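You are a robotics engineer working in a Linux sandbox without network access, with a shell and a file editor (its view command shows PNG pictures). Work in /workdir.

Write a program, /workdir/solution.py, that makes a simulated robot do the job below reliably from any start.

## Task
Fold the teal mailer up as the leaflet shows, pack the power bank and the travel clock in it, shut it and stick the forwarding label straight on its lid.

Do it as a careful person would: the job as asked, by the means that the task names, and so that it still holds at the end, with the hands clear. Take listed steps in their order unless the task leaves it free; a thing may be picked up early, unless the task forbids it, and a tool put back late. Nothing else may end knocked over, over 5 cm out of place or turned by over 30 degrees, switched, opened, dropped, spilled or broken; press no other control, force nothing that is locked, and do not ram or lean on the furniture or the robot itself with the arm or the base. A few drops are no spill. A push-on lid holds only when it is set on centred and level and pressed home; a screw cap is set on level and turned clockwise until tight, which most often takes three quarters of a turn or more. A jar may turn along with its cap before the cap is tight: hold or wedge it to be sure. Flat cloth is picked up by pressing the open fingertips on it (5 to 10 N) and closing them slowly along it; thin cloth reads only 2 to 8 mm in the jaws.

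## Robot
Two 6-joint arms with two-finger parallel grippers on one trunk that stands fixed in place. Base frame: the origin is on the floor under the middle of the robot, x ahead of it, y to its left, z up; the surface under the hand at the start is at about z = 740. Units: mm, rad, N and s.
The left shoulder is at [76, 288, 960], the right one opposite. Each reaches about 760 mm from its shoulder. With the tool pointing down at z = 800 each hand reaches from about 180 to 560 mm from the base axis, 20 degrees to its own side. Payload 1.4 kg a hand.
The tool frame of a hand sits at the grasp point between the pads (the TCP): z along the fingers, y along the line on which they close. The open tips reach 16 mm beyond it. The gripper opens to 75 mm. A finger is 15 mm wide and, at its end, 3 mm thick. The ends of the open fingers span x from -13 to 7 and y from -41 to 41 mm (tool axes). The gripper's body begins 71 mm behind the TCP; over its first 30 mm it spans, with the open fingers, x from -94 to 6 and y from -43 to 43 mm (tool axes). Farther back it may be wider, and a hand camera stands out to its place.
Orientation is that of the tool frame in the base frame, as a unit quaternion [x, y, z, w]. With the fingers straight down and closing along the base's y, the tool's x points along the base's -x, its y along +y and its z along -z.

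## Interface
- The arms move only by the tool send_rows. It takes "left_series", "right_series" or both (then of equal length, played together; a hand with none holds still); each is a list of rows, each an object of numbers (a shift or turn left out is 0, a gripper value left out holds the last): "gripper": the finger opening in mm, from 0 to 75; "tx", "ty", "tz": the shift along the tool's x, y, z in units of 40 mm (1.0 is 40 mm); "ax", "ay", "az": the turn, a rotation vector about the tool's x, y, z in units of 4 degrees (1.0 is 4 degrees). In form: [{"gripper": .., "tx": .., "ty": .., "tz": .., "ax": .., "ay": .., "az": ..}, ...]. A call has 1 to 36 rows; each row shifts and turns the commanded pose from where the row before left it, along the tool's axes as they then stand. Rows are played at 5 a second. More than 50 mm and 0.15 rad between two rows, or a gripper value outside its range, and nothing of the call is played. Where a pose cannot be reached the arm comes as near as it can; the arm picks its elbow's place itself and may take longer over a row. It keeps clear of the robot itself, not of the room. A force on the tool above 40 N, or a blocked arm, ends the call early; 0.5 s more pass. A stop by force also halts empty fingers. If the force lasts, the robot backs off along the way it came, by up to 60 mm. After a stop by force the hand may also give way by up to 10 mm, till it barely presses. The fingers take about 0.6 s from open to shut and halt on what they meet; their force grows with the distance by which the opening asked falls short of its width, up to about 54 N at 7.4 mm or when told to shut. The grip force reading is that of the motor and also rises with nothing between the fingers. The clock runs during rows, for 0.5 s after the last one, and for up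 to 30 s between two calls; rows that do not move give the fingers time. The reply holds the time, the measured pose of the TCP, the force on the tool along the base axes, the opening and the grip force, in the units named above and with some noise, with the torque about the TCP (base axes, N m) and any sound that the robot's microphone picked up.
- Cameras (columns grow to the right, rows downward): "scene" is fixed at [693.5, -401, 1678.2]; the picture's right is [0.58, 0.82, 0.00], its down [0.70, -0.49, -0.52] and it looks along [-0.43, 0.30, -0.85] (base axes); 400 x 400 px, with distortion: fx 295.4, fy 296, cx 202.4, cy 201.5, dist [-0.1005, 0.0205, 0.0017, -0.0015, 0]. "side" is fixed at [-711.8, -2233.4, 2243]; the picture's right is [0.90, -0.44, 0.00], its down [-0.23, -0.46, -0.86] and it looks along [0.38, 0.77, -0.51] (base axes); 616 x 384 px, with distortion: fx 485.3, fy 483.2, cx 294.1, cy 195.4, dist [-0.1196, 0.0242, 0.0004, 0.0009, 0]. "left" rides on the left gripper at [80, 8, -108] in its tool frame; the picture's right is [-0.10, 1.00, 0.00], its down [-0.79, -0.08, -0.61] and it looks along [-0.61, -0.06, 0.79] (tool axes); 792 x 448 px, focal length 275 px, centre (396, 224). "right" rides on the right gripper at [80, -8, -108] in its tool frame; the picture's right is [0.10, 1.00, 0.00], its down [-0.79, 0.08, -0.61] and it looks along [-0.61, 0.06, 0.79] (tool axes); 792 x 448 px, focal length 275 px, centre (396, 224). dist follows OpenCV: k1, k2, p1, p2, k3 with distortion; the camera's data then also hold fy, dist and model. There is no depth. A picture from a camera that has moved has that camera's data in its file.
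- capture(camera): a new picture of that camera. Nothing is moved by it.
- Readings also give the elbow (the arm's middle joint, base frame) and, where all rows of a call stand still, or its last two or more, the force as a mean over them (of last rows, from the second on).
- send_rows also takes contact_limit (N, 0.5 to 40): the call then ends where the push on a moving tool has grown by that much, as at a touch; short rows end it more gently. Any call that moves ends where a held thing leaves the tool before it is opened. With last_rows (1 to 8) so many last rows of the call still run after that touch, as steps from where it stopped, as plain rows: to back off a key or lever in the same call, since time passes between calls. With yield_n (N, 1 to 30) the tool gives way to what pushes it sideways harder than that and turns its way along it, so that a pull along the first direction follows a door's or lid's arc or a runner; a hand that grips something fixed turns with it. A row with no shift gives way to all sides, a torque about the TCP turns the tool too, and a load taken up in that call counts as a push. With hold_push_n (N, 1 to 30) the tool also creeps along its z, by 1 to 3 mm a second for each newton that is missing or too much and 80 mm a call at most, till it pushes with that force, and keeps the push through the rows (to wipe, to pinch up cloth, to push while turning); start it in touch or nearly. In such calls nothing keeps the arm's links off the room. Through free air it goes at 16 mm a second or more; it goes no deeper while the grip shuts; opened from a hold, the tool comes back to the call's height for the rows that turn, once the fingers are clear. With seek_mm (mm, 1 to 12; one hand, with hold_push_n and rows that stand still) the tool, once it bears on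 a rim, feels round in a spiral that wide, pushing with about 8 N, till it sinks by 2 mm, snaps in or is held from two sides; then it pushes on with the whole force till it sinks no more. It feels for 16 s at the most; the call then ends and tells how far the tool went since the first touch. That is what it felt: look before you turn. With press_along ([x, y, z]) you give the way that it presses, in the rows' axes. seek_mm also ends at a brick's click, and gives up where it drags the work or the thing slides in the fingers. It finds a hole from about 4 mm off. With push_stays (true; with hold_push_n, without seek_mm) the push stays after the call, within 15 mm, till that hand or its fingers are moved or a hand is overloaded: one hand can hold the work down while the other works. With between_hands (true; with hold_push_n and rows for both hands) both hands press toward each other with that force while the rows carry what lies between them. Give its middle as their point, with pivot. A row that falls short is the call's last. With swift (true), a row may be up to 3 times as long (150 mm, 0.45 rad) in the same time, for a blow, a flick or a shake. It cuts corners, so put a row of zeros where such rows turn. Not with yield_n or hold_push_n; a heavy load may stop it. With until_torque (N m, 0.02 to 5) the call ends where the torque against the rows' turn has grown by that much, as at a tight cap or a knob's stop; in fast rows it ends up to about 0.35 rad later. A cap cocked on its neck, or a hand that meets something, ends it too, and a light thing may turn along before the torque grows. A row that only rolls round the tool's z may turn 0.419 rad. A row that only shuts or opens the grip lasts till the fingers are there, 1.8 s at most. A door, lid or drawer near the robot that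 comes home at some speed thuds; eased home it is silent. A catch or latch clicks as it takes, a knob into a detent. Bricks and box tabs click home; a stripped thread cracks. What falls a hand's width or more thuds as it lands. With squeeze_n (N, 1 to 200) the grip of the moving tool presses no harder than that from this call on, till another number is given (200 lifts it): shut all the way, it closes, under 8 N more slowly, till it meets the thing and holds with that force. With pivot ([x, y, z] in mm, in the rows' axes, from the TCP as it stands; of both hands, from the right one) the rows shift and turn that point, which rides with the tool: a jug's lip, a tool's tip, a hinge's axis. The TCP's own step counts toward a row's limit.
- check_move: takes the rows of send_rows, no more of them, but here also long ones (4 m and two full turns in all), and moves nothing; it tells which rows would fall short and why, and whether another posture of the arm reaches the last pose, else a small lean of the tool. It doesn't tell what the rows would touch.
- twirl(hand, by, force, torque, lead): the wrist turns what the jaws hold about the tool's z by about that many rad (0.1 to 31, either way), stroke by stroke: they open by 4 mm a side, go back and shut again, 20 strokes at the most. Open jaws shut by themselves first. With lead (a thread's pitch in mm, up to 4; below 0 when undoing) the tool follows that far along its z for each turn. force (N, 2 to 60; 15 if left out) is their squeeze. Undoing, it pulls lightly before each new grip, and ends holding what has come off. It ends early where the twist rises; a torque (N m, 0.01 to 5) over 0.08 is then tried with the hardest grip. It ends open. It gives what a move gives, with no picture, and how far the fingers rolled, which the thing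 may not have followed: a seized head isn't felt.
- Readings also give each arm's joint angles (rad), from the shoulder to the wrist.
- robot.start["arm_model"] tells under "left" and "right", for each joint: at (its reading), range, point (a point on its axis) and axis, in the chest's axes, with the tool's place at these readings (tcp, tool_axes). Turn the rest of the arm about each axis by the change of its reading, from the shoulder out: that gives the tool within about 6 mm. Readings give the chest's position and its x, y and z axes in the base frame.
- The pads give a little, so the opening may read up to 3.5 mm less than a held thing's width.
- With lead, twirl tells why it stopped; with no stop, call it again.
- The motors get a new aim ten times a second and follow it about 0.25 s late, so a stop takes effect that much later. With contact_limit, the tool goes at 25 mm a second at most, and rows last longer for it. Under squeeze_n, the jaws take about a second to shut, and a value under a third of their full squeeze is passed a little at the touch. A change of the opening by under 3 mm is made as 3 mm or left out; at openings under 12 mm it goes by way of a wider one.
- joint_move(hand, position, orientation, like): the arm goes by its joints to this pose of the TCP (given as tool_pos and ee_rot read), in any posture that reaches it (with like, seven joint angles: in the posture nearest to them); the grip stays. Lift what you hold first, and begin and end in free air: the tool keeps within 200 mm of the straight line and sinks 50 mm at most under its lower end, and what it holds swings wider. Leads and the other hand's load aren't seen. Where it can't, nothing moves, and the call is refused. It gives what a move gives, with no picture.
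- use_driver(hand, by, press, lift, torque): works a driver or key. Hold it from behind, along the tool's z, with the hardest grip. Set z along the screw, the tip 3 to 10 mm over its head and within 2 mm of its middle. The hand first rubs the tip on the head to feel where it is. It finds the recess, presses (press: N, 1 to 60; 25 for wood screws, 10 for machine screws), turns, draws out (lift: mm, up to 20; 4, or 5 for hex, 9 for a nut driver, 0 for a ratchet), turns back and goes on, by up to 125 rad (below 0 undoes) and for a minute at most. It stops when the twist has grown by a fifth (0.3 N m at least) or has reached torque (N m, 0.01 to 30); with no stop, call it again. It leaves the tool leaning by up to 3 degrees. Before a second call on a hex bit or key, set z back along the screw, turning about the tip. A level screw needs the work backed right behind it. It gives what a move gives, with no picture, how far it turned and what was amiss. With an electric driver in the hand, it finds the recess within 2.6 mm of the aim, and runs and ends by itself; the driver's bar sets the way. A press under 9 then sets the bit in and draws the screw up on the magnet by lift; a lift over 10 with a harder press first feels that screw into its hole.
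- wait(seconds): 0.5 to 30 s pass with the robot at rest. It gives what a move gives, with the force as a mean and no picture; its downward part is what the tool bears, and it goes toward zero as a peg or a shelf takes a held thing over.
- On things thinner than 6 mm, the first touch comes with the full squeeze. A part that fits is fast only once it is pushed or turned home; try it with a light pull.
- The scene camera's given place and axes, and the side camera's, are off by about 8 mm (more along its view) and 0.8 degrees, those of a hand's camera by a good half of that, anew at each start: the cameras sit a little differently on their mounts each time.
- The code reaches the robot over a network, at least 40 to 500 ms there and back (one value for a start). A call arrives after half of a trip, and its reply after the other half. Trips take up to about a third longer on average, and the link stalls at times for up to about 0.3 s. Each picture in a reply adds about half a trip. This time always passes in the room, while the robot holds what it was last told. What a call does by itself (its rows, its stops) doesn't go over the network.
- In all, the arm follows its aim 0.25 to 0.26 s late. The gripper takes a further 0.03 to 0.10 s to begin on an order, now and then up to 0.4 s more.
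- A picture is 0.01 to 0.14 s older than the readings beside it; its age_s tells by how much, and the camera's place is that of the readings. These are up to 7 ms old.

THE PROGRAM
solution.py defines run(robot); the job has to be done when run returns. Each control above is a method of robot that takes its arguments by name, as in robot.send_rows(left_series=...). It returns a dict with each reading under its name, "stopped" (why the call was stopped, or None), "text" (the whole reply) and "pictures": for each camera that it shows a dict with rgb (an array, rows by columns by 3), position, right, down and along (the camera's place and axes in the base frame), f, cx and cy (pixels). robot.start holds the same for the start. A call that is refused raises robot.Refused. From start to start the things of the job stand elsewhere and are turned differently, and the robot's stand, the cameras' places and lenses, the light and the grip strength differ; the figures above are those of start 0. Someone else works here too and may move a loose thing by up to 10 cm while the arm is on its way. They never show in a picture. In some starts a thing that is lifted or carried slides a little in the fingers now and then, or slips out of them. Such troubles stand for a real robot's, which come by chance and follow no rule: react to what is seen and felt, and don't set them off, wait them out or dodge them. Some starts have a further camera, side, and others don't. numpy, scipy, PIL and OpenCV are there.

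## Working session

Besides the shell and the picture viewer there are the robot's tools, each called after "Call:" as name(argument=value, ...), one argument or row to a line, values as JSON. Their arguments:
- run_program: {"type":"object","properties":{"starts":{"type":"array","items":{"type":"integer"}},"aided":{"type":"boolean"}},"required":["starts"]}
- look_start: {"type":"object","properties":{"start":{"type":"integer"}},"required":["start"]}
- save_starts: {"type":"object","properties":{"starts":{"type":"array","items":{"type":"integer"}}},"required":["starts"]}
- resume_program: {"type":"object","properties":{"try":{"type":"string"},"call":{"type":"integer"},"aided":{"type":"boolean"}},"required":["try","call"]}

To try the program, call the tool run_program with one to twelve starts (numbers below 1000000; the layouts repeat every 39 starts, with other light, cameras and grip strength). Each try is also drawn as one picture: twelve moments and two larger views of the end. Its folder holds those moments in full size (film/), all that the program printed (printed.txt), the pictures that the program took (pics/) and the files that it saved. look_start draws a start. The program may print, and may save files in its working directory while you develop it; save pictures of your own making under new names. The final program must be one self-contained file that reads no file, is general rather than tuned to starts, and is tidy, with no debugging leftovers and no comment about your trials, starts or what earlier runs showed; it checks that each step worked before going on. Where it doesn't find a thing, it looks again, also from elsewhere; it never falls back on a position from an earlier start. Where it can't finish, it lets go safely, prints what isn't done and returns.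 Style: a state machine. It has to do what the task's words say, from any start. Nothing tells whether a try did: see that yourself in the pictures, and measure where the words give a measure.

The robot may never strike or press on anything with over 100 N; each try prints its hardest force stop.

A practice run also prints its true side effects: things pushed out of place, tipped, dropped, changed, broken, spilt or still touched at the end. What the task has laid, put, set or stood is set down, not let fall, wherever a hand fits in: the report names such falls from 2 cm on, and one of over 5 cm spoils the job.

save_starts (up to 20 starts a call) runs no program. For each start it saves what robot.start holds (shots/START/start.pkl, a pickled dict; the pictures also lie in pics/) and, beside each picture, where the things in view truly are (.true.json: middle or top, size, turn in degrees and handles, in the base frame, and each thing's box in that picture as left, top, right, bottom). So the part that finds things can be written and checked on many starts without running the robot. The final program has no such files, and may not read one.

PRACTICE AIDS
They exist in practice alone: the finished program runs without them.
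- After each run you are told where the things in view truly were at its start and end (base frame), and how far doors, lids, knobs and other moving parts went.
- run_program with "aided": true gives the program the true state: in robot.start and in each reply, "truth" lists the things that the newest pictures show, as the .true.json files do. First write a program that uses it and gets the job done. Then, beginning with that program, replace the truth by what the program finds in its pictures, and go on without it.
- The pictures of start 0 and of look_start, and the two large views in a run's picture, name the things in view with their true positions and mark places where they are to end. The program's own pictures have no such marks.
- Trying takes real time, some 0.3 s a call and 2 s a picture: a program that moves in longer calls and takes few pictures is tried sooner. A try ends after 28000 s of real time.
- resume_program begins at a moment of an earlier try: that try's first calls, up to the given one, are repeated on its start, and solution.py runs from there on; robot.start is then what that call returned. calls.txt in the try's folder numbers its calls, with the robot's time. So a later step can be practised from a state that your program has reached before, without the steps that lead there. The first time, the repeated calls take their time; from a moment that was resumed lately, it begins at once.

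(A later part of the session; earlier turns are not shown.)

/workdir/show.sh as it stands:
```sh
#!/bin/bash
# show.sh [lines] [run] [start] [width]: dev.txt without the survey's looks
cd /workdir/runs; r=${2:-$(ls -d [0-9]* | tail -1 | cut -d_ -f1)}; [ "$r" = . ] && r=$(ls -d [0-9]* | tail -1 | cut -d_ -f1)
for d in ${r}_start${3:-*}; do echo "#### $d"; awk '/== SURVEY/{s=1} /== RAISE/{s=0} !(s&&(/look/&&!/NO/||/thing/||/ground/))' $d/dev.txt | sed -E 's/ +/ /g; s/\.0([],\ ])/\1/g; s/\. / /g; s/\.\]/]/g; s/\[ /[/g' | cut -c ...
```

```bash
cd /workdir && cat src/estimate.py src/dev.py src/edges.py; cat tmp/d2.py tmp/ck.py tmp/ed.py
```

```text
# ---------------------------------------------------------------- what is believed about arms and mailer

TIP = np.array([6.0, 39.2, 15.0])


class Edges:
    """Places in one picture at which the card's teal face should end, and where it was found to."""

    def __init__(self, shot, points, owner, pixels, normal):
        self.shot, self.points, self.owner, self.found, self.normal = shot, points, owner, pixels, normal
        self.seen, self.miss = np.ones(len(points), bool), np.zeros(len(points))

    def seek(self, reach):
        """Look across each edge, within reach pixels."""
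        if len(self.points):
            offsets = np.arange(-reach - 3, reach + 3.01, 0.5)
            line = Colours(sample(self.shot.image, self.found[:, None] + offsets[:, None] * self.normal[:, None]))
            inside, beyond, offsets = line.teal[:, :-12], line.teal[:, 9:-3], offsets[6:-6]
            drop = (line.tint[:, 5:-7] - line.tint[:, 7:-5]) / (np.abs(line.tint[:, :-12]) + 12)
            drop *= (inside > 0.15) & (beyond < inside - 0.12)
            self.miss, height = peaks(drop * np.exp(-(offsets / reach) ** 2 / 3), offsets)
            self.found, self.seen = self.found + self.miss[:, None] * self.normal, height > 0.08
        return self

    def agreement(self, pixels=1.5):
        return self.seen * np.exp(-(self.miss / pixels) ** 4)


class Belief:
    """One Gaussian over both arms' error terms, the mailer's place and its crease angles."""
    ARM = {'left': slice(0, ArmModel.SIZE), 'right': slice(ArmModel.SIZE, 2 * ArmModel.SIZE)}
    PLACE = slice(2 * ArmModel.SIZE, 2 * ArmModel.SIZE + 6)
    SHAPE = slice(PLACE.stop, PLACE.stop + BLANK.count)
    SIZE = SHAPE.stop
    WOBBLE = np.array([0.7, 0.7, 0.7, 0.2, 0.2, 0.2])

    def __init__(self, models):
        self.models = models
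        self.mean = np.r_[ArmModel.MEAN, ArmModel.MEAN, 400, 0, TABLE_Z + CARD / 2, 0, 0, -90, np.zeros(BLANK.count)]
        self.cov = np.diag(np.r_[ArmModel.SPREAD, ArmModel.SPREAD, 30, 30, 0.05, 0.02, 0.02, 8,
                                 np.full(BLANK.count, 0.02)] ** 2)

    def box(self, mean=None):
        place = (self.mean if mean is None else mean)[self.PLACE]
        return frame(rot_z(place[5]) @ rot_exp(np.radians([place[3], place[4], 0])), place[:3])

    @property
    def place(self):
        return self.mean[self.PLACE][[0, 1, 5]]

    @property
    def shape(self):
        return self.mean[self.SHAPE]

    def angle(self, name):
        return self.shape[BLANK.index[name]]

    def doubt(self, name):
        i = self.SHAPE.start + BLANK.index[name]
        return np.sqrt(self.cov[i, i])

    def reset(self, i, value, spread):
        self.cov[i, :] = self.cov[:, i] = 0
        self.cov[i, i], self.mean[i] = spread ** 2, value

    def expect(self, name, angle, spread):
        self.reset(self.SHAPE.start + BLANK.index[name], angle, spread)

    def put(self, place, shift, twist):
        for k, value, spread in zip((0, 1, 5), place, (shift, shift, twist)):
            self.reset(self.PLACE.start + k, value, spread)

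    def lift(self, height):
        """The mailer hangs this high in a hand, or at 0 lies on the table."""
        for k, value, spread in ((2, TABLE_Z + CARD / 2 + height, 5), (3, 0, 4), (4, 0, 4)):
            self.reset(self.PLACE.start + k, value, spread if height else spread / 200)

    def loosen(self, shift, twist, bend):
        """Allow for the mailer having shifted and turned, and for its folded creases having moved."""
        spreads = np.zeros(self.SIZE)
        spreads[self.PLACE] = shift, shift, 0, 0, 0, twist
        spreads[self.SHAPE] = np.where(np.abs(self.shape) > 8, bend, 0.3) * (np.arange(BLANK.count) > 0)
        self.cov += np.diag(spreads ** 2)

    def gain(self, shot, weights):
        """By how much a planned shot would lessen the doubt about some of the state."""
        jacobian = self.aim(shot, self.mean)
        J, wobble = self.linearise(self.edges(shot, self.mean), jacobian, self.mean)
        J = np.c_[J, wobble]
        H = J.T @ J / 9 + np.diag(np.r_[np.zeros(self.SIZE), self.WOBBLE ** -2])
        H[:self.SIZE, :self.SIZE] += np.linalg.inv(self.cov)
        return weights @ (np.sqrt(np.diag(self.cov)) - np.sqrt(np.diag(np.linalg.inv(H))[:self.SIZE]))

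    def see_fingertips(self, shots):
        """Fix the camera's place on the hand from where it sees the open fingertips."""
        hand, pixels = shots[0].hand, fingertip_pixels([shot.image for shot in shots])
        if pixels is None:
            return
        model, part, mean = self.models[hand], self.ARM[hand], self.mean.copy()

        def pixels_at(terms):
            return shots[0].lens.project(apply(inverse(model.true_mount(terms)), [TIP * (1, -1, 1), TIP])).ravel()
        for _ in range(4):
            now = pixels_at(mean[part])
            H = np.zeros((4, self.SIZE))
            for k in range(24, 30):
                H[:, part.start + k] = (pixels_at(mean[part] + 0.01 * np.eye(ArmModel.SIZE)[k]) - now) / 0.01
            gain = self.cov @ H.T @ np.linalg.inv(H @ self.cov @ H.T + 0.3 ** 2 * np.eye(4))
            mean = self.mean + gain @ (pixels.ravel() - now + H @ (mean - self.mean))
        if np.abs(pixels_at(mean[part]) - pixels.ravel()).max() < 1.5:
            self.adopt(mean, self.cov - gain @ H @ self.cov)

    def aim(self, shot, mean, wobble=np.zeros(6)):
        """Put a shot's camera where a state has it. Gives the camera's change with the arm's terms."""
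        C, J = self.models[shot.hand].camera(mean[self.ARM[shot.hand]], shot.q, shot.load, shot.lean)
        shot.camera = frame(rot_exp(np.radians(wobble[3:])) @ C[:3, :3], C[:3, 3] + wobble[:3])
        return J

    def edges(self, shot, mean, panels=None):
        """The edges that a shot should show: those against anything but card, and those whose brown cut is in view."""
        lens, frames = shot.lens, BLANK.frames(mean[self.SHAPE])
        to_camera = inverse(shot.camera) @ self.box(mean)
        eye = inverse(to_camera)[:3, 3]
        index = np.arange(len(BLANK.owner)) if panels is None else np.flatnonzero(panels[BLANK.owner])
        seen = apply(to_camera, apply(frames[BLANK.owner[index]], BLANK.edge[index]))
        shown = lens.shows(seen)
        index = index[shown][~shot.hidden(seen[shown])]
        panel, cut = frames[BLANK.owner[index]], BLANK.neighbour[index] < 0
        middle, face = apply(panel, BLANK.edge[index]), panel[:, :3, 2]
        along, outward = rotate(panel[:, :3, :3], BLANK.along[index]), rotate(panel[:, :3, :3], BLANK.outward[index])
        distance = np.linalg.norm(middle - eye, axis=1, keepdims=True)
        sight = (middle - eye) / distance
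        across = unit(cross(along, sight) + 1e-9)
        across *= np.where((across * outward).sum(1, keepdims=True) < 0, -1, 1)
        step, rise = distance / lens.focal[0] * across, (across * face).sum(1)
        near, far = -np.sign((sight * face).sum(1)) * CARD / 2, np.sign(rise) * CARD / 2
        stripe = cut * np.abs((far - near) * rise) * lens.focal[0] / distance[:, 0]
        rim = middle + far[:, None] * face
        own, inside, just, farther = (BLANK.cast(frames, eye, targets).min(0) for targets in (
            middle - 0.5 * outward, middle - 2.5 * step, rim + 2 * step, rim + 5 * step))
        keep = (own > 1 - 4 / distance[:, 0]) & np.isfinite(inside) & (np.abs((along * sight).sum(1)) < 0.97)
        keep &= np.isinf(just) & np.isinf(farther) | (stripe > 1.5) & (just > 1 - 2 / distance[:, 0])
        lift = np.where(cut, near, far)[keep, None]
        pixels, ahead, aside = (lens.project(apply(to_camera, (middle + shift)[keep] + lift * face[keep]))
                                for shift in (0, along, step))
        normal = unit((ahead - pixels)[:, ::-1] * (1, -1) + 1e-9)
        normal *= np.sign(((aside - pixels) * normal).sum(1, keepdims=True))
        return Edges(shot, BLANK.edge[index[keep]] + lift * UP, BLANK.owner[index[keep]], pixels, normal)

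    def linearise(self, edges, camera_jacobian, mean):
        """Work out the edges' misses in pixels. Gives their change with the state and with the picture's wobble."""
        lens, C, box = edges.shot.lens, edges.shot.camera, self.box(mean)
        frames = box @ BLANK.frames(mean[self.SHAPE])
        world = apply(frames[edges.owner], edges.points)
        seen = apply(inverse(C), world)
        seen[:, 2] = np.maximum(seen[:, 2], 5.0)
        edges.miss = ((edges.found - lens.project(seen)) * edges.normal).sum(1)
        scaled = edges.normal * lens.focal / seen[:, 2:]
        pull = np.c_[scaled, -(scaled * seen[:, :2]).sum(1) / seen[:, 2]] @ C[:3, :3].T
        by_camera = -np.c_[pull, cross(world - C[:3, 3], pull)]
        J = np.zeros((len(world), self.SIZE))
        J[:, self.ARM[edges.shot.hand]] = by_camera @ camera_jacobian
        box_axes = np.c_[box[:3, :2], UP]
        J[:, self.PLACE] = np.c_[pull, np.radians(cross(world - box[:3, 3], pull) @ box_axes)]
        axes, pivots = rotate(frames[:, :3, :3], BLANK.axis), apply(frames, BLANK.pivot)
        swing = cross(world, pull) @ axes.T - pull @ cross(axes, pivots).T
        J[:, self.SHAPE] = np.radians(swing) * BLANK.carries[:, edges.owner].T
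        J[:, self.SHAPE.start] = 0
        return J, by_camera * np.r_[1, 1, 1, np.radians([1, 1, 1])]

    def fit(self, shots, start, reaches, panels=None):
        """Fit the state to pictures, from a first guess. Gives mean, covariance and edges; the belief stays as it is."""
        size = self.SIZE + 6 * len(shots)
        prior, x = np.zeros((2, size))
        prior[:self.SIZE], x[:self.SIZE] = self.mean, start
        knowledge = np.diag(np.r_[np.zeros(self.SIZE), np.tile(self.WOBBLE ** -2, len(shots))])
        knowledge[:self.SIZE, :self.SIZE] = np.linalg.inv(self.cov)
        wobbles = [slice(first, first + 6) for first in range(self.SIZE, size, 6)]
        for reach in reaches:
            for shot, part in zip(shots, wobbles):
                self.aim(shot, x, x[part])
            found = [self.edges(shot, x, panels).seek(reach) for shot in shots]
            for _ in range(3):
                H, g = knowledge.copy(), knowledge @ (prior - x)
                for part, edges in zip(wobbles, found):
                    J = np.zeros((len(edges.points), size))
                    J[:, :self.SIZE], J[:, part] = self.linearise(edges, self.aim(edges.shot, x, x[part]), x)
                    noise = 0.3 * reach
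                    weight = edges.seen / noise ** 2 / (1 + (edges.miss / noise) ** 2)
                    H += J.T @ (J * weight[:, None])
                    g += J.T @ (edges.miss * weight)
                x = x + np.linalg.solve(H, g)
        return x[:self.SIZE], np.linalg.inv(H)[:self.SIZE, :self.SIZE], found

    def scan(self, shots, mean, i, panels):
        """The angle of a crease, within the doubt about it, at which some panels' edges meet the pictures, if any."""
        k, mean = self.SHAPE.start + i, mean.copy()
        spread = np.sqrt(self.cov[k, k])
        angles = self.mean[k] + 3.0 * np.arange(-int(0.9 * spread), int(0.9 * spread) + 1)
        angles = angles[(angles > (-60 if 'ear' in BLANK.names[i] else -25)) & (angles < 130)]
        scores = -((angles - self.mean[k]) / spread) ** 2 / 2
        for n, mean[k] in enumerate(angles):
            scores[n] += sum((self.edges(shot, mean, panels).seek(4).agreement(3) - 0.4).sum() for shot in shots)
        return angles[scores.argmax()] if scores.max(initial=0) > 3.5 else None

    def interpret(self, shots, start=None, reaches=(16, 10, 6)):
        """Fit the panels that are known best, then scan the doubtful creases, then fit all that were found."""
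        doubtful = np.sqrt(np.diag(self.cov)[self.SHAPE]) > 6

        def known():
            return ~BLANK.carries[doubtful].any(0)
        mean = self.fit(shots, self.mean if start is None else start, reaches, known())[0]
        for i in np.flatnonzero(doubtful):
            if known()[BLANK.parent[i]]:
                doubtful[i] = False
                angle = self.scan(shots, mean, i, BLANK.carries[i] & known())
                doubtful[i] = angle is None
                mean[self.SHAPE.start + i] = self.shape[i] if angle is None else angle
        return self.fit(shots, mean, (6, 4, 3), known())

    def adopt(self, mean, cov):
        self.mean, self.cov = mean.copy(), (cov + cov.T) / 2
        for hand in HANDS:
            self.models[hand].terms = self.mean[self.ARM[hand]].copy()


import pickle, time, sys, os, warnings, traceback
np.set_printoptions(precision=1, suppress=True, linewidth=200)
DEV = open('dev.txt', 'w')
G = globals()

class Log:
    def __init__(s, robot, n=0):
        s.robot = robot; s.start = robot.start; s.Refused = robot.Refused; s.n = n; s.truth = {}
        s.f = open('log.pkl', 'wb'); s.dump('start', {}, robot.start)
    def dump(s, name, kw, r):
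        r = dict(r); r['pictures'] = {c: {k: v for k, v in p.items() if k != 'rgb'} for c, p in r.get('pictures', {}).items()}
        s.now = {t['name']: t for t in r.get('truth', [])}; s.truth.update(s.now); s.clock = r.get('clock', getattr(s, 'clock', 0))
        pickle.dump((s.n, name, kw, r, time.time()), s.f); s.f.flush()
        for l in r.get('text', '').split('\n'):
            if 'short' in l or 'stopped' in l or 'hear' in l or 'left the' in l: print('   !!', s.n, l[:150], file=DEV, flush=True)
    def __getattr__(s, name):
        def call(**kw):
            s.n += 1
            r = getattr(s.robot, name)(**kw); s.dump(name, kw, r); return r
        return call

SHORT = {'teal mailer ' + k: v for k, v in {'front wall': 'front', 'back wall': 'back', 'lid': 'lid', 'tuck flap': 'tuck', **{f'{a} {b}': c + d for a, d in (('left', 'L'), ('right', 'R')) for b, c in (('front ear', 'front_ear'), ('back ear', 'back_ear'), ('lid wing', 'wing'), ('outer wall', 'outer'), ('wall top', 'top'), ('inner wall', 'inner'))}}.items()}
def brief(k): return k.replace('ront', '').replace('ack', '').replace('_ear', 'e').replace('uter', '').replace('nner', '').replace('top', 't').replace('ing', '')
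def true_angles(log): return {SHORT[n]: t['now'] for n, t in log.now.items() if n in SHORT}
def registry():
    out = {}
    def walk(key, v):
        if isinstance(v, Family): out.setdefault(key, v)
        elif isinstance(v, Fold): walk(key + ('w',), v.works)
        elif isinstance(v, list): [walk(key + (i,), x) for i, x in enumerate(v)]
        elif isinstance(v, dict): [walk(key + (i,), x) for i, x in v.items()]
    for k, v in list(G.items()):
        if k.isupper() and k != 'G': walk((k,), v)
    return out
class Saver(pickle.Pickler):
    def persistent_id(s, o):
        if isinstance(o, Family): return next((('f', k) for k, v in registry().items() if v is o), ('none',))
        if isinstance(o, Log): return ('robot',)
        if isinstance(o, type) and G.get(o.__name__) is o: return ('g', o.__name__)
class Loader(pickle.Unpickler):
    def persistent_load(s, p): return registry()[p[1]] if p[0] == 'f' else G[p[1]] if p[0] == 'g' else s.robot if p[0] == 'robot' else None
def text(st): return st.hand[0] + ' ' + ' '.join(f'{k}={v[0]:.0f}' for k, v in st.values.items()) + f' m={st.margin:.0f}' if st else '-'

class Dev(Job):
    SPY = False
    def say(s, *a): print(s.rig.robot.n, *a, file=DEV, flush=True)
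    def save(s, name=None):
        log = s.rig.robot; d = {k: v for k, v in s.__dict__.items() if k != 'troubles'}
        Saver(open(f'ck_{name or log.n}.pkl', 'wb')).dump((log.n, log.truth, d))
    @classmethod
    def load(cls, robot, path):
        log = Log(robot); L = Loader(open(path, 'rb')); L.robot = log; log.n, log.truth, d = L.load()
        s = cls.__new__(cls); s.__dict__.update(d); s.troubles = Setback, robot.Refused; return s
    def step(s, state):
        s.state = state; s.save(); s.say('==', state.name, f'cpu {time.process_time():.0f} clock {s.rig.robot.clock:.0f}')
        if state.name in STOP or s.visits[State.RECOVER] >= PATIENCE and state is State.RECOVER: return State.DONE
        def wrapped(f):
            def g():
                try: return f()
                except s.troubles as e:
                    s.say('XX', e, ' '.join(f'{x.name}:{x.lineno}' for x in traceback.extract_tb(e.__traceback__)[1:] if x.name not in ('g', 'call'))); s.spy('at trouble', force=True); raise
            return g
        name = state.name.lower(); setattr(s, name, wrapped(getattr(s, name)))
        try: return Job.step(s, state)
        finally: delattr(s, name)
    def status(s):
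        log = s.rig.robot; m = log.now.get('teal mailer'); t = true_angles(log); b = s.belief; out = f'{b.place}'
        if m: out += f" d{np.r_[b.place[:2] - m['centre'][:2], wrap(b.place[2] - m['yaw'])].round()}" + (f" TILT {m['tilt']}" if m['tilt'] > 2 else '')
        for k in BLANK.names:
            done = k[-1] in s.rolled and k[:4] != 'wing' and abs(t.get(k, 90) - 90) < 12 and abs(b.angle(k) - 90) < 12
            if (abs(b.angle(k)) > 5 or abs(t.get(k, 0)) > 5) and not done: out += f' {brief(k)}={b.angle(k):.0f}' + '?' * int(b.doubt(k) > 3) + (f'({t[k]:.0f})' if k in t and abs(t[k] - b.angle(k)) > 3 else '')
        return out
    def spy(s, tag, hand=None, force=False):
        if (s.SPY or force) and 'truth' in s.rig.robot.start:
            log = s.rig.robot; log.capture(camera='scene'); m = log.now.get('teal mailer', {})
            s.say('  spy', tag, *([apply(inverse(s.belief.box()) @ s.arms[hand].tool, TIP_END), 'w', s.arms[hand].width, 'F', s.belief.box()[:3, :3].T @ s.arms[hand].force] if hand else []), m.get('centre'), m.get('yaw'), m.get('tilt'),
                  ' '.join(f'{brief(k)}={v:.0f}' for k, v in sorted(true_angles(log).items()) if abs(v) > 5.5 and not (k[-1] in s.rolled and k[:4] != 'wing')))
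    def learn(s, shots, start=None, reaches=(16, 10, 6)):
        f = s.belief.interpret; keep = []
        s.belief.interpret = lambda *a: keep.append(f(*a)) or keep[0]
        try: ok = Job.learn(s, shots, start, reaches)
        finally: del s.belief.interpret
        a = np.concatenate([e.agreement() for e in keep[0][2]])
        s.say('  look', shots[0].hand[0], len(a), f'{a.mean():.2f}' if len(a) else '', s.status() if ok else 'NO'); return ok
    def choose(s, families, hand):
        st = Job.choose(s, families, hand); s.say(' stroke', text(st)); return st
    def take(s, hold):
        if not hold.same(s.hold): s.say(' take', text(hold))
        Job.take(s, hold)
    def carry(s, place, *a):
        b = s.belief.place; Job.carry(s, place, *a); s.say(' carry', b, place, s.belief.place)
    def drag(s, place):
        s.say(' drag', s.belief.place, place); Job.drag(s, place)
    def leg(s, stroke, name, *a, **k):
        Job.leg(s, stroke, name, *a, **k)
        if name not in ('near', 'leave'): s.spy(name, stroke.hand)
    def follow(s, stroke, name, *a, **k):
        o = Job.follow(s, stroke, name, *a, **k); s.spy(f'{name} o{s.belief.box()[:3, :3].T @ o}', stroke.hand); return o
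    def spot(s, thing, shots):
        ok = Job.spot(s, thing, shots); T = s.rig.robot.truth.get(thing.name)
        if len(shots) == 1: s.say('  spot', thing.name, *([thing.pose[:2, 3], round(heading(thing.pose[:3, 0]))] if ok else ['NO']), *([T['centre'], T['yaw']] if T else []))
        return ok
    def inside(s, item, shot):
        ok = Job.inside(s, item, shot); s.say('  inside', item.name, len(s.packed.get(item.name, [])), s.packed[item.name].mean(0) if ok else ''); return ok
    def label_error(s):
        e = Job.label_error(s); log = s.rig.robot; l, m = log.now.get('forwarding label'), log.truth.get('teal mailer')
        s.say('  label', apply(inverse(e), LABEL_PLACE), round(-heading(e[:3, 0]), 1), *([apply(inverse(frame(rot_z(m['yaw']), m['centre'])), l['centre']), l['yaw'] - m['yaw']] if l else [])); return e
    def chart(s, shots):
        Job.chart(s, shots); T = s.rig.robot.truth
        for t in s.items + [s.label]: s.say('  thing', t.name, *([] if t.pose is None else [t.pose[:2, 3], round(heading(t.pose[:3, 0]))]), *([T[t.name]['centre'], T[t.name]['yaw']] if t.name in T else []))
        s.say('  ground', s.planner.ground.near, s.planner.ground.right)

STOP, RESUME, PATIENCE = [], None, 0
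def print(*a, file=None, **k):
    if file: __import__('builtins').print(*a, file=file, **k)
def trial(job): job.run()
def run(robot):
    try:
        job = Dev.load(robot, RESUME) if RESUME else Dev(Log(robot))
        trial(job); job.say('end', f'cpu {time.process_time():.0f} clock {job.rig.robot.clock:.0f}')
    except Exception: print(''.join(l for l in traceback.format_exc().splitlines(True) if not l.strip().startswith(('~', '^')))[-1200:], file=DEV, flush=True)


# ---------------------------------------------------------------- pictures

class Lens:
    """A hand camera's projection."""

    def __init__(self, picture):
        self.focal = np.array([picture['f'], picture.get('fy', picture['f'])], float)
        self.centre = np.array([picture['cx'], picture['cy']], float) - 0.5
        self.size = np.array(np.shape(picture['rgb'])[1::-1])

    def project(self, points):
        """Pixels of points given in the camera's frame."""
        return points[..., :2] / np.maximum(points[..., 2:], 1.0) * self.focal + self.centre

    def rays(self, pixels):
        flat = (np.asarray(pixels, float) - self.centre) / self.focal
        return np.concatenate([flat, np.ones_like(flat[..., :1])], -1)

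    def shows(self, points, margin=5):
        pixels = self.project(points)
        return (points[..., 2] > 20) & ((pixels >= margin) & (pixels < self.size - margin)).all(-1)


class Colours:
    """What an array of colours shows: card, table, the red clock, something white or something dark."""

    def __init__(self, rgb):
        r, g, b = np.moveaxis(rgb.astype(np.float32), -1, 0)
        self.tint, self.bright = g - r, np.maximum(r, g)
        self.teal, warm = self.tint / (g + r + 20), (r - b) / (r + b + 40)
        self.card = self.teal > 0.17
        self.red = (self.teal < -0.3) & (r > 50)
        self.table = (warm > 0.18) & (self.bright > 55) & ~self.red
        self.white = (warm < 0.16) & (np.abs(self.teal) < 0.1) & (self.bright > 105)
        self.dark = (self.bright < 100) & ~self.card & ~self.table & ~self.red


def sample(image, pixels):
    """Values of an image at a two-dimensional array of pixels."""
    pixels = np.clip(pixels, -1e4, 1e4).astype(np.float32)
    return cv2.remap(image, pixels[..., 0], pixels[..., 1], cv2.INTER_LINEAR, borderMode=cv2.BORDER_REPLICATE)


def peaks(strength, offsets):
    """Place and height of each row's highest peak, to a fraction of a step."""
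    rows = np.arange(len(strength))
    k = np.clip(strength.argmax(1), 1, strength.shape[1] - 2)
    a, b, c = strength[rows, k - 1], strength[rows, k], strength[rows, k + 1]
    shift = np.clip(0.5 * (a - c) / np.minimum(a - 2 * b + c, -1e-6), -1, 1)
    return offsets[k] + shift * (offsets[1] - offsets[0]), b


def fingertip_pixels(images):
    """The two open fingertips in a hand's pictures: the only things that stay dark in all of them."""
    parts = [image[140:260, 270:522] for image in images]
    liveliness = np.percentile([2.0 * part.max(-1) - part.min(-1) for part in parts], 70, axis=0)
    image = cv2.resize(liveliness.astype(np.float32), None, fx=4, fy=4, interpolation=cv2.INTER_LINEAR)
    tips = []
    for start in (0, 504):
        half = image[:, start:start + 504]
        dark, bright = np.percentile(half[-60:], 10), np.median(half[:160])
        count, labels, stats, _ = cv2.connectedComponentsWithStats((half < (dark + bright) / 2).astype(np.uint8))
        if count < 2:
            return None
        rows, columns = np.nonzero(labels == 1 + stats[1:, cv2.CC_STAT_AREA].argmax())
        cap = rows < rows.min() + 8
        tips.append(((columns[cap].mean() + start + 0.5) / 4 + 269.5, rows.min() / 4 + 139.5))
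    return np.array(tips)


class Shot:
    """A hand camera's picture, or one that is only planned, with the motor angles and the arms' bulk."""

    def __init__(self, arm, q, balls, image=None):
        self.hand, self.lens, self.q, self.load, self.lean = arm.hand, arm.lens, q, arm.model.load(q), arm.lean
        self.camera = arm.model.camera(arm.model.terms, q, self.load, self.lean)[0]
        self.image = image
        balls = np.reshape(apply(inverse(self.camera), balls), (-1, 3))
        radii = np.resize(Bulk.RADII, len(balls)) + 2
        ahead = (balls[:, 2] > 0) & (np.linalg.norm(balls, axis=1) > radii + 15)
        self.balls, self.radii = balls[ahead], radii[ahead]

    def hidden(self, points):
        """Whether an arm is in the way of points that are given in the camera's frame."""
        distance = np.linalg.norm(points, axis=-1, keepdims=True)
        along = points / distance @ self.balls.T
        return ((along < distance + self.radii) & ((self.balls ** 2).sum(1) - along ** 2 < self.radii ** 2)).any(-1)

    def pixels(self, points):
        return self.lens.project(apply(inverse(self.camera), points))

    def on_level(self, pixels, z):
        """Where the rays through pixels meet a height."""
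        rays = self.lens.rays(pixels) @ self.camera[:3, :3].T
        return self.camera[:3, 3] + rays * (z - self.camera[2, 3]) / np.minimum(rays[..., 2:], -0.02)
from ck import *
ims=[]
for a in sys.argv[1:]:
    run,call=a.split(':'); j=loadck(run,call); g=j.planner.ground; print(g.near,g.right,j.belief.place)
    S=shots_of(j,last=9); cells=np.moveaxis(np.indices((300,520)),0,-1)*3.+g.CORNER; P=vectors(cells[...,0],cells[...,1],TABLE_Z)
    im=np.zeros((300,520,3),np.uint8); got=np.zeros((300,520),bool)
    for s in S.values():
        seen=apply(inverse(s.camera),P); ok=s.lens.shows(seen)&~s.hidden(seen); c=sample(s.image,s.lens.project(seen)); t=Colours(c).table
        put=ok&(t|~got); im[put]=c[put]; got|=ok&t
    free=cv2.resize((g.room>0).astype(np.uint8),None,fx=2,fy=2,interpolation=0); im=im[...,::-1].copy()
    cv2.drawContours(im,cv2.findContours(free,cv2.RETR_LIST,1)[0],-1,(255,0,255),1); ims.append(im[::-1,::-1].copy())
cv2.imwrite('a.png',mont(ims,2,1.2,sys.argv[1:]))
from lib import *
_d=os.getcwd(); os.chdir('/workdir/tmp'); exec(compile(open('/workdir/src/dev.py').read(),'dev.py','exec')); os.chdir(_d)
def loadck(run,call):
    d=glob.glob(f'/workdir/runs/{run}*')[0]; L=Loader(open(f'{d}/ck_{call}.pkl','rb')); L.robot=None; n,truth,dd=L.load()
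    j=Job.__new__(Job); j.__dict__.update(dd); j.truth=truth; j.dir=d; return j
def shots_of(j,d=None,first=0,last=9999):
    out={}
    for p,c,r,n,rr in pictures(d or j.dir):
        if c in HANDS and first<=n<=last:
            for a in j.arms.values(): a.read(r); a.resync()
            s=Shot(j.arms[c],j.arms[c].q,[a.balls[0] for a in j.arms.values()],cv2.GaussianBlur(np.ascontiguousarray(p['rgb']),(0,0),.7)); s.truth={t['name']:t for t in rr.get('truth',[])}; out[n]=s
    return out
def sub(path, a, b, count=1):
    path='/workdir/src/'+path+'.py'; s = open(path).read(); assert a in s, (path, a); open(path, 'w').write(s.replace(a, b, count))
def swap(path, start, end, new):
    path='/workdir/src/'+path+'.py'; s = open(path).read(); i=s.index(start); j=s.index(end,i+len(start)) if end else len(s); open(path,'w').write(s[:i]+new+s[j:])
```

```bash
cd /workdir && head -30 src/geom.py && cat src/body.py | sed -n 1,60p && grep -n "def pinch" -A42 runs/060_start34/solution.py | head -120
```

```text
import enum
import itertools
import re
from collections import Counter, namedtuple
from contextlib import contextmanager

import cv2
import numpy as np
from scipy import ndimage
from scipy.optimize import least_squares, minimize
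from scipy.sparse import csgraph, csr_matrix
from scipy.spatial.transform import Rotation

TABLE_Z = 740.0
CARD = 2.8
HANDS = ('left', 'right')
SIDE = {'left': 1, 'right': -1}
OTHER = {'left': 'right', 'right': 'left'}
X, Y, UP = np.eye(3)


class Setback(Exception):
    """A step did not come out as it should."""


# ---------------------------------------------------------------- frames (4 x 4, singly or stacked)

def unit(v):
    v = np.asarray(v, float)
    return v / np.linalg.norm(v, axis=-1, keepdims=True)


# ---------------------------------------------------------------- the arms' bulk, as balls

class Bulk:
    """Balls that cover an arm: the two fingers, the hand with its camera, the wrist, forearm and upper arm."""
    FINGER = np.array([(-2, 1.5, 13, 3), (3, 1.5, 13, 3), (-8, 3, 4, 4.5), (2, 3, 4, 4.5), (-17, 4, -7, 6), (-7, 4, -7, 6),
                       (3, 4, -7, 6), (-28, 6, -21, 8), (-13, 6, -21, 8), (3, 6, -21, 8), (-42, 8, -37, 10),
                       (-20, 8, -37, 10), (3, 9, -37, 11), (-80, 10, -55, 12), (-58, 10, -52, 13), (-36, 10, -54, 13),
                       (-15, 10, -54, 13), (4, 10, -54, 13)])
    PALM = np.array([(x, y, -77, 17) for x in (-82, -55, -30, -6) for y in (-30, 0, 30)]
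                    + [(-44, 0, z, 31) for z in (-105, -130, -155, -180)] + [(-83, 0, -98, 16)]
                    + [(x, 0, -123, 6) for x in (-5, 8, 21, 34, 47, 60)] + [(83, 0, -120, 21)])
    HAND = np.r_[FINGER, FINGER * (1, -1, 1, 1), PALM]
    FINGERS = 2 * len(FINGER)
    SPREAD = np.r_[np.repeat([0.5, -0.5], len(FINGER)), np.zeros(len(PALM))][:, None] * Y
    RADII = np.r_[HAND[:, 3], 36, 38, 32, 38, 38, np.full(7, 36), np.full(5, 48)]
    LOWER = len(RADII) - 12
    AT_WORK = np.r_[np.maximum(0, 16 + 0.17 * (HAND[:, 2] - 16)), np.zeros(len(RADII) - len(HAND))]
    CARE = 1 + AT_WORK / 9
    LARGE = np.flatnonzero(RADII >= 6)

    @classmethod
    def centres(cls, links, opening):
        T, points, axes = links
        local = cls.HAND[:, :3] + np.asarray(opening, float)[..., None, None] * cls.SPREAD
        shoulder, elbow, knuckle, motor = (points[..., [i], :] for i in (1, 2, 3, 4))
        wrist, hinge = apply(T, WRIST)[..., None, :], axes[..., [3], :]
        crook = elbow + 60 * unit(cross(hinge, elbow - knuckle) + 0.245 * (knuckle - elbow))
        return np.concatenate([
            local @ np.swapaxes(T[..., :3, :3], -1, -2) + T[..., None, :3, 3],
            wrist + np.c_[[45, 72]] * unit(motor - wrist), (knuckle + motor) / 2, knuckle + np.c_[[15, -15]] * hinge,
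            crook + np.c_[np.linspace(0, 0.86, 7)] * (knuckle - crook),
            shoulder + np.c_[np.linspace(0.2, 1, 5)] * (elbow - shoulder)], -2)

    @classmethod
    def between(cls, a, b):
        """The gap from each ball of an arm (.., ball, 3) to another arm in any of its poses."""
        b = b[..., cls.LARGE, :].reshape(-1, 3)
        squared = (a ** 2).sum(-1)[..., None] + (b ** 2).sum(-1) - 2 * a @ b.T
        radii = np.resize(cls.RADII[cls.LARGE], len(b))
        return (np.sqrt(np.maximum(squared, 0)) - radii).min(-1) - cls.RADII


class Block:
    """A thing in the way, as a box with a frame and half sizes."""

    def __init__(self, pose, half):
        self.pose, self.half = pose, np.array(half, float)

    def gaps(self, points):
        return np.linalg.norm(np.maximum(np.abs(apply(inverse(self.pose), points)) - self.half, 0), axis=-1)


STAND = Block(frame(None, (0, 0, 805)), (156, 417, 45))
1089:def pinch_stroke(name, push=14, length=None, gap=6, inward=0.2):
1090-    """One fingertip pins the card behind a crease, the other catches the flap's edge, and the hand rolls it up."""
1091-    length = length or LENGTH[name.rstrip('RL')]
1092-    inside = WIDE - length - gap
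1093-
1094-    def build(shape, side, lean, roll, along):
1095-        crease, start = BLANK.crease(name, shape), shape[BLANK.index[name]]
1096-        touches = (name, BLANK.names[BLANK.parent[BLANK.index[name]]])
1097-
1098-        def leg(rolls, heights, opening, angles, press=0.0, inward=0.0):
1099-            point = fingertip(lean, -side * opening / 2)
1100-            poses = crease @ placed(across(side, lean, rolls), vectors(-inside, along, heights), point)
1101-            return Leg(poses, opening, BLANK.changed(shape, **{name: angles}), fingertip(lean, -side * 28), touches,
1102-                       push * press, -UP - inward * crease[:3, 0])
1103-        steps = np.array([0.5, 1, 1, 0.7, 0.4])
1104-        return 0.05 * np.abs(lean - 10) + 0.25 * (55 - roll), {
1105-            'near': leg(-2.4, np.array([55, 9]), WIDE, start),
1106-            'press': leg(-2.4, np.array([5, 1, -2, -2, 0, 0, 0]), WIDE, start, np.array([0, 0, 0, 0, 0.3, 0.65, 1])),
1107-            'shut': leg(-2.4, np.array([0]), length + inside, start, 1, inward),
1108-            'roll': leg(roll * steps, 0, length + inside - 2, 45 * steps, 1, inward),
1109-            'open': leg(0.4 * roll, np.array([0]), WIDE, 20, 0.7),
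1110-            'leave': leg(roll * np.array([0.4, 0.2]), np.array([25, 60]), WIDE, 20)}
1111-    return build
1112-
1113-
1114-def hold_stroke(panels, at):
1115-    """Both open fingertips press flat panels to the table."""
1116-    def build(shape, x, y, facing, lean, opening=50.0):
1117-        R = rot_z(facing) @ across(1, lean, 0)
1118-        shape = BLANK.changed(shape, **dict.fromkeys(panels, 0.0))
1119-
1120-        def leg(heights, press):
1121-            poses = placed(R, vectors(at[0] + x, at[1] + y, heights), fingertip(lean))
1122-            return Leg(poses, opening, shape, fingertip(lean), panels, press)
1123-        return 0.04 * np.abs(lean - 10), {
1124-            'near': leg(np.array([50, 12]), 0), 'press': leg(np.array([4, 0, 0, 0]), np.array([0, 4, 8, 10]))}
1125-    return build
1126-
1127-
1128-def held(name, lean, side, along, depth, angles):
1129-    """The tool's frame, in a crease's frame, with a flap between its fingers."""
1130-    reach = LENGTH[name.rstrip('RL')] - depth
1131-    return placed(across(side, lean, angles - 90), vectors(reach * cos(angles), along, reach * sin(angles)), fingertip(lean))
--
1423:    def pinch(L, name, roll, leans, alongs, push=14, squeeze=8, gap=5, hands=HANDS):
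1424-        st = L.choose(Family(pinch_stroke(name, push, None, gap, 0.15), side=(1, -1), lean=leans, roll=[roll], along=alongs), hands=hands); h = st.hand; arm = L.arms[h]
1425-        side = st.values['side'][0]; lean = st.values['lean'][0]; K = BLANK.crease(name, L.belief.shape)
1426-        def tips(): return ' '.join(str(apply(inverse(L.belief.box() @ K) @ arm.tool, fingertip(lean, s * side * arm.width / 2))) for s in (-1, 1))
1427-        def state(tag, cams=()): L.state(f'{tag} {tips()} w {arm.width} F {(L.belief.box() @ K)[:3, :3].T @ arm.force}', cams=cams)
1428-        near = st.legs['near']; L.travel(h, L.belief.box() @ near.poses[0], WIDE); L.look(h, 1, .3)
1429-        L.leg(st, 'near', part=slice(1, 2), rest=2); L.rig.settle(h, L.belief.box() @ near.poses[1], near.point)
1430-        L.leg(st, 'press', rest=2)
1431-        L.leg(st, 'shut', openings=54, squeeze_n=squeeze, rest=3); state('shut')
1432-        try:
1433-            L.leg(st, 'roll', part=slice(0, 3), openings=54, angle=7); state('top', [h])
1434-            L.leg(st, 'roll', part=slice(3, 5), openings=54, angle=7); state('back', [h])
1435-            L.leg(st, 'open', rest=2)
1436-        except Setback as e: L.say(e); L.rig.grip(h, WIDE)
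1437-        L.leg(st, 'leave', squeeze_n=200); L.look(h, 2, .5); state('done')
1438-        return h
1439-
1440-    def bite(L, w, name):
1441-        near = w.legs['near']; L.travel(w.hand, L.belief.box() @ near.poses[0], near.openings[0]); L.look(w.hand, 2, .5); w.reshape(L.belief.shape); near = w.legs['near']
1442-        L.leg(w, 'near', part=slice(1, 2), rest=2); L.rig.settle(w.hand, L.belief.box() @ near.poses[1], near.point)
1443-        L.leg(w, 'in', step=6, rest=1); L.probe('in', w, name)
1444-        L.leg(w, 'shut', rest=3); L.probe('shut', w, name)
1445-
1446-    def sync(L, hand):
1447-        """place from truth, refined by a look"""
1448-        L.true_shape(); m = L.robot.truth['teal mailer']; off = L.extra.setdefault('off', np.zeros(3))
1449-        if L.robot.now: L.belief.put(m['centre'][0] + off[0], m['centre'][1] + off[1], m['yaw'] + off[2], 4, 1.5)
1450-        L.look(hand)
1451-
1452-    def fold(L, w, name, iron=True):
1453-        L.leg(w, 'over', step=10); L.probe('over', w, name)
1454-        if iron:
1455-            L.leg(w, 'iron', rest=3); L.probe('iron', w, name)
1456-            for _ in range(3): L.robot.wait(seconds=5); L.probe('dwell', w, name)
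1457-        L.leg(w, 'back', step=8, rest=2); L.probe('back', w, name)
1458-        L.rig.grip(w.hand, 36); L.leg(w, 'leave'); L.belief.expect(name, 88, 3); L.sync(w.hand); L.state('folded')
1459-
1460-    def poke(L, w, name):
1461-        near = w.legs['near']; L.travel(w.hand, L.belief.box() @ near.poses[0], 0); L.look(w.hand, 2, .5); w.reshape(L.belief.shape); near = w.legs['near']
1462-        L.leg(w, 'near', part=slice(1, 2), rest=2); L.rig.settle(w.hand, L.belief.box() @ near.poses[1], near.point)
1463-        L.leg(w, 'over', part=slice(0, 7), step=8); L.follow(w, 'over', name, part=slice(7, 9))
1464-        L.leg(w, 'back', step=8)
1465-        L.leg(w, 'leave'); L.belief.expect(name, 84, 3); L.look(w.hand, 2, .5); L.state('poked')
```

```bash
cd /workdir; grep -n "def pinch" -A26 old/src2/dev.py old/src2/exp_093.py old/exp_092.py | cut -c1-260 | head -60; ./show.sh 40 099 24 220
```

```text
old/src2/dev.py:136:    def pinch(L, name, roll, leans, alongs, push=14, squeeze=8, gap=5, hands=HANDS):
old/src2/dev.py-137-        st = L.choose(Family(pinch_stroke(name, push, None, gap, 0.15), side=(1, -1), lean=leans, roll=[roll], along=alongs), hands=hands); h = st.hand; arm = L.arms[h]
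old/src2/dev.py-138-        side = st.values['side'][0]; lean = st.values['lean'][0]; K = BLANK.crease(name, L.belief.shape)
old/src2/dev.py-139-        def tips(): return ' '.join(str(apply(inverse(L.belief.box() @ K) @ arm.tool, fingertip(lean, s * side * arm.width / 2))) for s in (-1, 1))
old/src2/dev.py-140-        def state(tag, cams=()): L.state(f'{tag} {tips()} w {arm.width} F {(L.belief.box() @ K)[:3, :3].T @ arm.force}', cams=cams)
old/src2/dev.py-141-        near = st.legs['near']; L.travel(h, L.belief.box() @ near.poses[0], WIDE); L.look(h, 1, .3)
old/src2/dev.py-142-        L.leg(st, 'near', part=slice(1, 2), rest=2); L.rig.settle(h, L.belief.box() @ near.poses[1], near.point)
old/src2/dev.py-143-        L.leg(st, 'press', rest=2)
old/src2/dev.py-144-        L.leg(st, 'shut', openings=54, squeeze_n=squeeze, rest=3); state('shut')
old/src2/dev.py-145-        try:
old/src2/dev.py-146-            L.leg(st, 'roll', part=slice(0, 3), openings=54, angle=7); state('top', [h])
old/src2/dev.py-147-            L.leg(st, 'roll', part=slice(3, 5), openings=54, angle=7); state('back', [h])
old/src2/dev.py-148-            L.leg(st, 'open', rest=2)
old/src2/dev.py-149-        except Setback as e: L.say(e); L.rig.grip(h, WIDE)
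old/src2/dev.py-150-        L.leg(st, 'leave', squeeze_n=200); L.look(h, 2, .5); state('done')
old/src2/dev.py-151-        return h
old/src2/dev.py-152-
old/src2/dev.py-153-    def bite(L, w, name):
old/src2/dev.py-154-        near = w.legs['near']; L.travel(w.hand, L.belief.box() @ near.poses[0], near.openings[0]); L.look(w.hand, 2, .5); w.reshape(L.belief.shape); near = w.legs['near']
old/src2/dev.py-155-        L.leg(w, 'near', part=slice(1, 2), rest=2); L.rig.settle(w.hand, L.belief.box() @ near.poses[1], near.point)
old/src2/dev.py-156-        L.leg(w, 'in', step=6, rest=1); L.probe('in', w, name)
old/src2/dev.py-157-        L.leg(w, 'shut', rest=3); L.probe('shut', w, name)
old/src2/dev.py-158-
old/src2/dev.py-159-    def sync(L, hand):
old/src2/dev.py-160-        """place from truth, refined by a look"""
old/src2/dev.py-161-        L.true_shape(); m = L.robot.truth['teal mailer']; off = L.extra.setdefault('off', np.zeros(3))
old/src2/dev.py-162-        if L.robot.now: L.belief.put(m['centre'][0] + off[0], m['centre'][1] + off[1], m['yaw'] + off[2], 4, 1.5)
#### 099_start24
0 == SURVEY cpu 1 clock 0
33 == RAISE_EAR cpu 8 clock 105
35 spot travel clock [419 -292.4] 58 [399, -296, 749] 58.0
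38 spot travel clock [418.7 -292.4] 59 [399, -296, 749] 58.0
41 spy in [250.7 90.4 2.1] w 75 F [-1.8 -0.3 2 ] [384, -31, 741] -106 0 
45 stroke r skew=0 facing=1 lean=25 tilt=0 along=0 m=19
48 spy in [412.5 128.7 4.2] w 53.6 F [0.3 0.2 3.6] [384, -31, 741] -106 0 
51 stroke l side=1 lean=10 along=78 m=12
53 look l 256 0.93 [400.1 -29.5 -105.5] d[16 1 0]
58 spy press [-105.8 -76.4 0.2] w 75 F [0.8 0.8 11.5] [384, -31, 741] -106 0 
60 spy shut [-104.2 -76.4 -0.3] w 66.6 F [-4.2 -3.2 18.3] [384, -30, 742] -107 0 
66 spy open [-113.8 -76.7 11 ] w 74.6 F [0.6 3 14.2] [384, -28, 742] -107 0 feL=6
68 look l 243 0.96 [401.5 -26.8 -106 ] d[17 1 1] feL=9
68 == RAISE_EAR cpu 10 clock 176
68 stroke l side=1 lean=10 along=78 m=12
70 look l 258 0.93 [400.2 -26.5 -106.2] d[16 1 1] feL=8
76 spy press [-105.1 -74.4 0.3] w 74.9 F [2.7 1.2 12 ] [384, -28, 742] -107 0 feL=6
78 spy shut [-104 -74.7 0.2] w 67.8 F [-4 -2.2 17.9] [384, -27, 742] -107 0 feL=6
84 spy open [-116.8 -75.9 12.1] w 74.4 F [-0.2 2.7 14.9] [384, -30, 742] -107 0 feL=17
86 look l 243 0.97 [401.1 -28.7 -106 ] d[18 2 1] feL=20
86 == RAISE_EAR cpu 10 clock 205
86 == RAISE_FRONT cpu 10 clock 205
86 take r x=80 y=0 facing=150 lean=10 m=17
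89 look r 193 0.96 [401.5 -28.1 -106.4] d[18 3 1] feL=20
 !! 94 stopped in row 4 (right hand): the force on the tool passed its limit at 40 N (the readings are from after the stop); the commanded pose is now the me
94 XX a move ended early: stopped in row 4 (right hand): the force on the tool passed its limit at 40 N (the readings are from after the stop); the commanded pose is now the measured one raise_front:2333 stage:2217 take:
95 spy at trouble [383, -31, 741] -107 0 feL=17
95 == RECOVER cpu 11 clock 224
95 end cpu 11 clock 224
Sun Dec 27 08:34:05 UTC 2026
```

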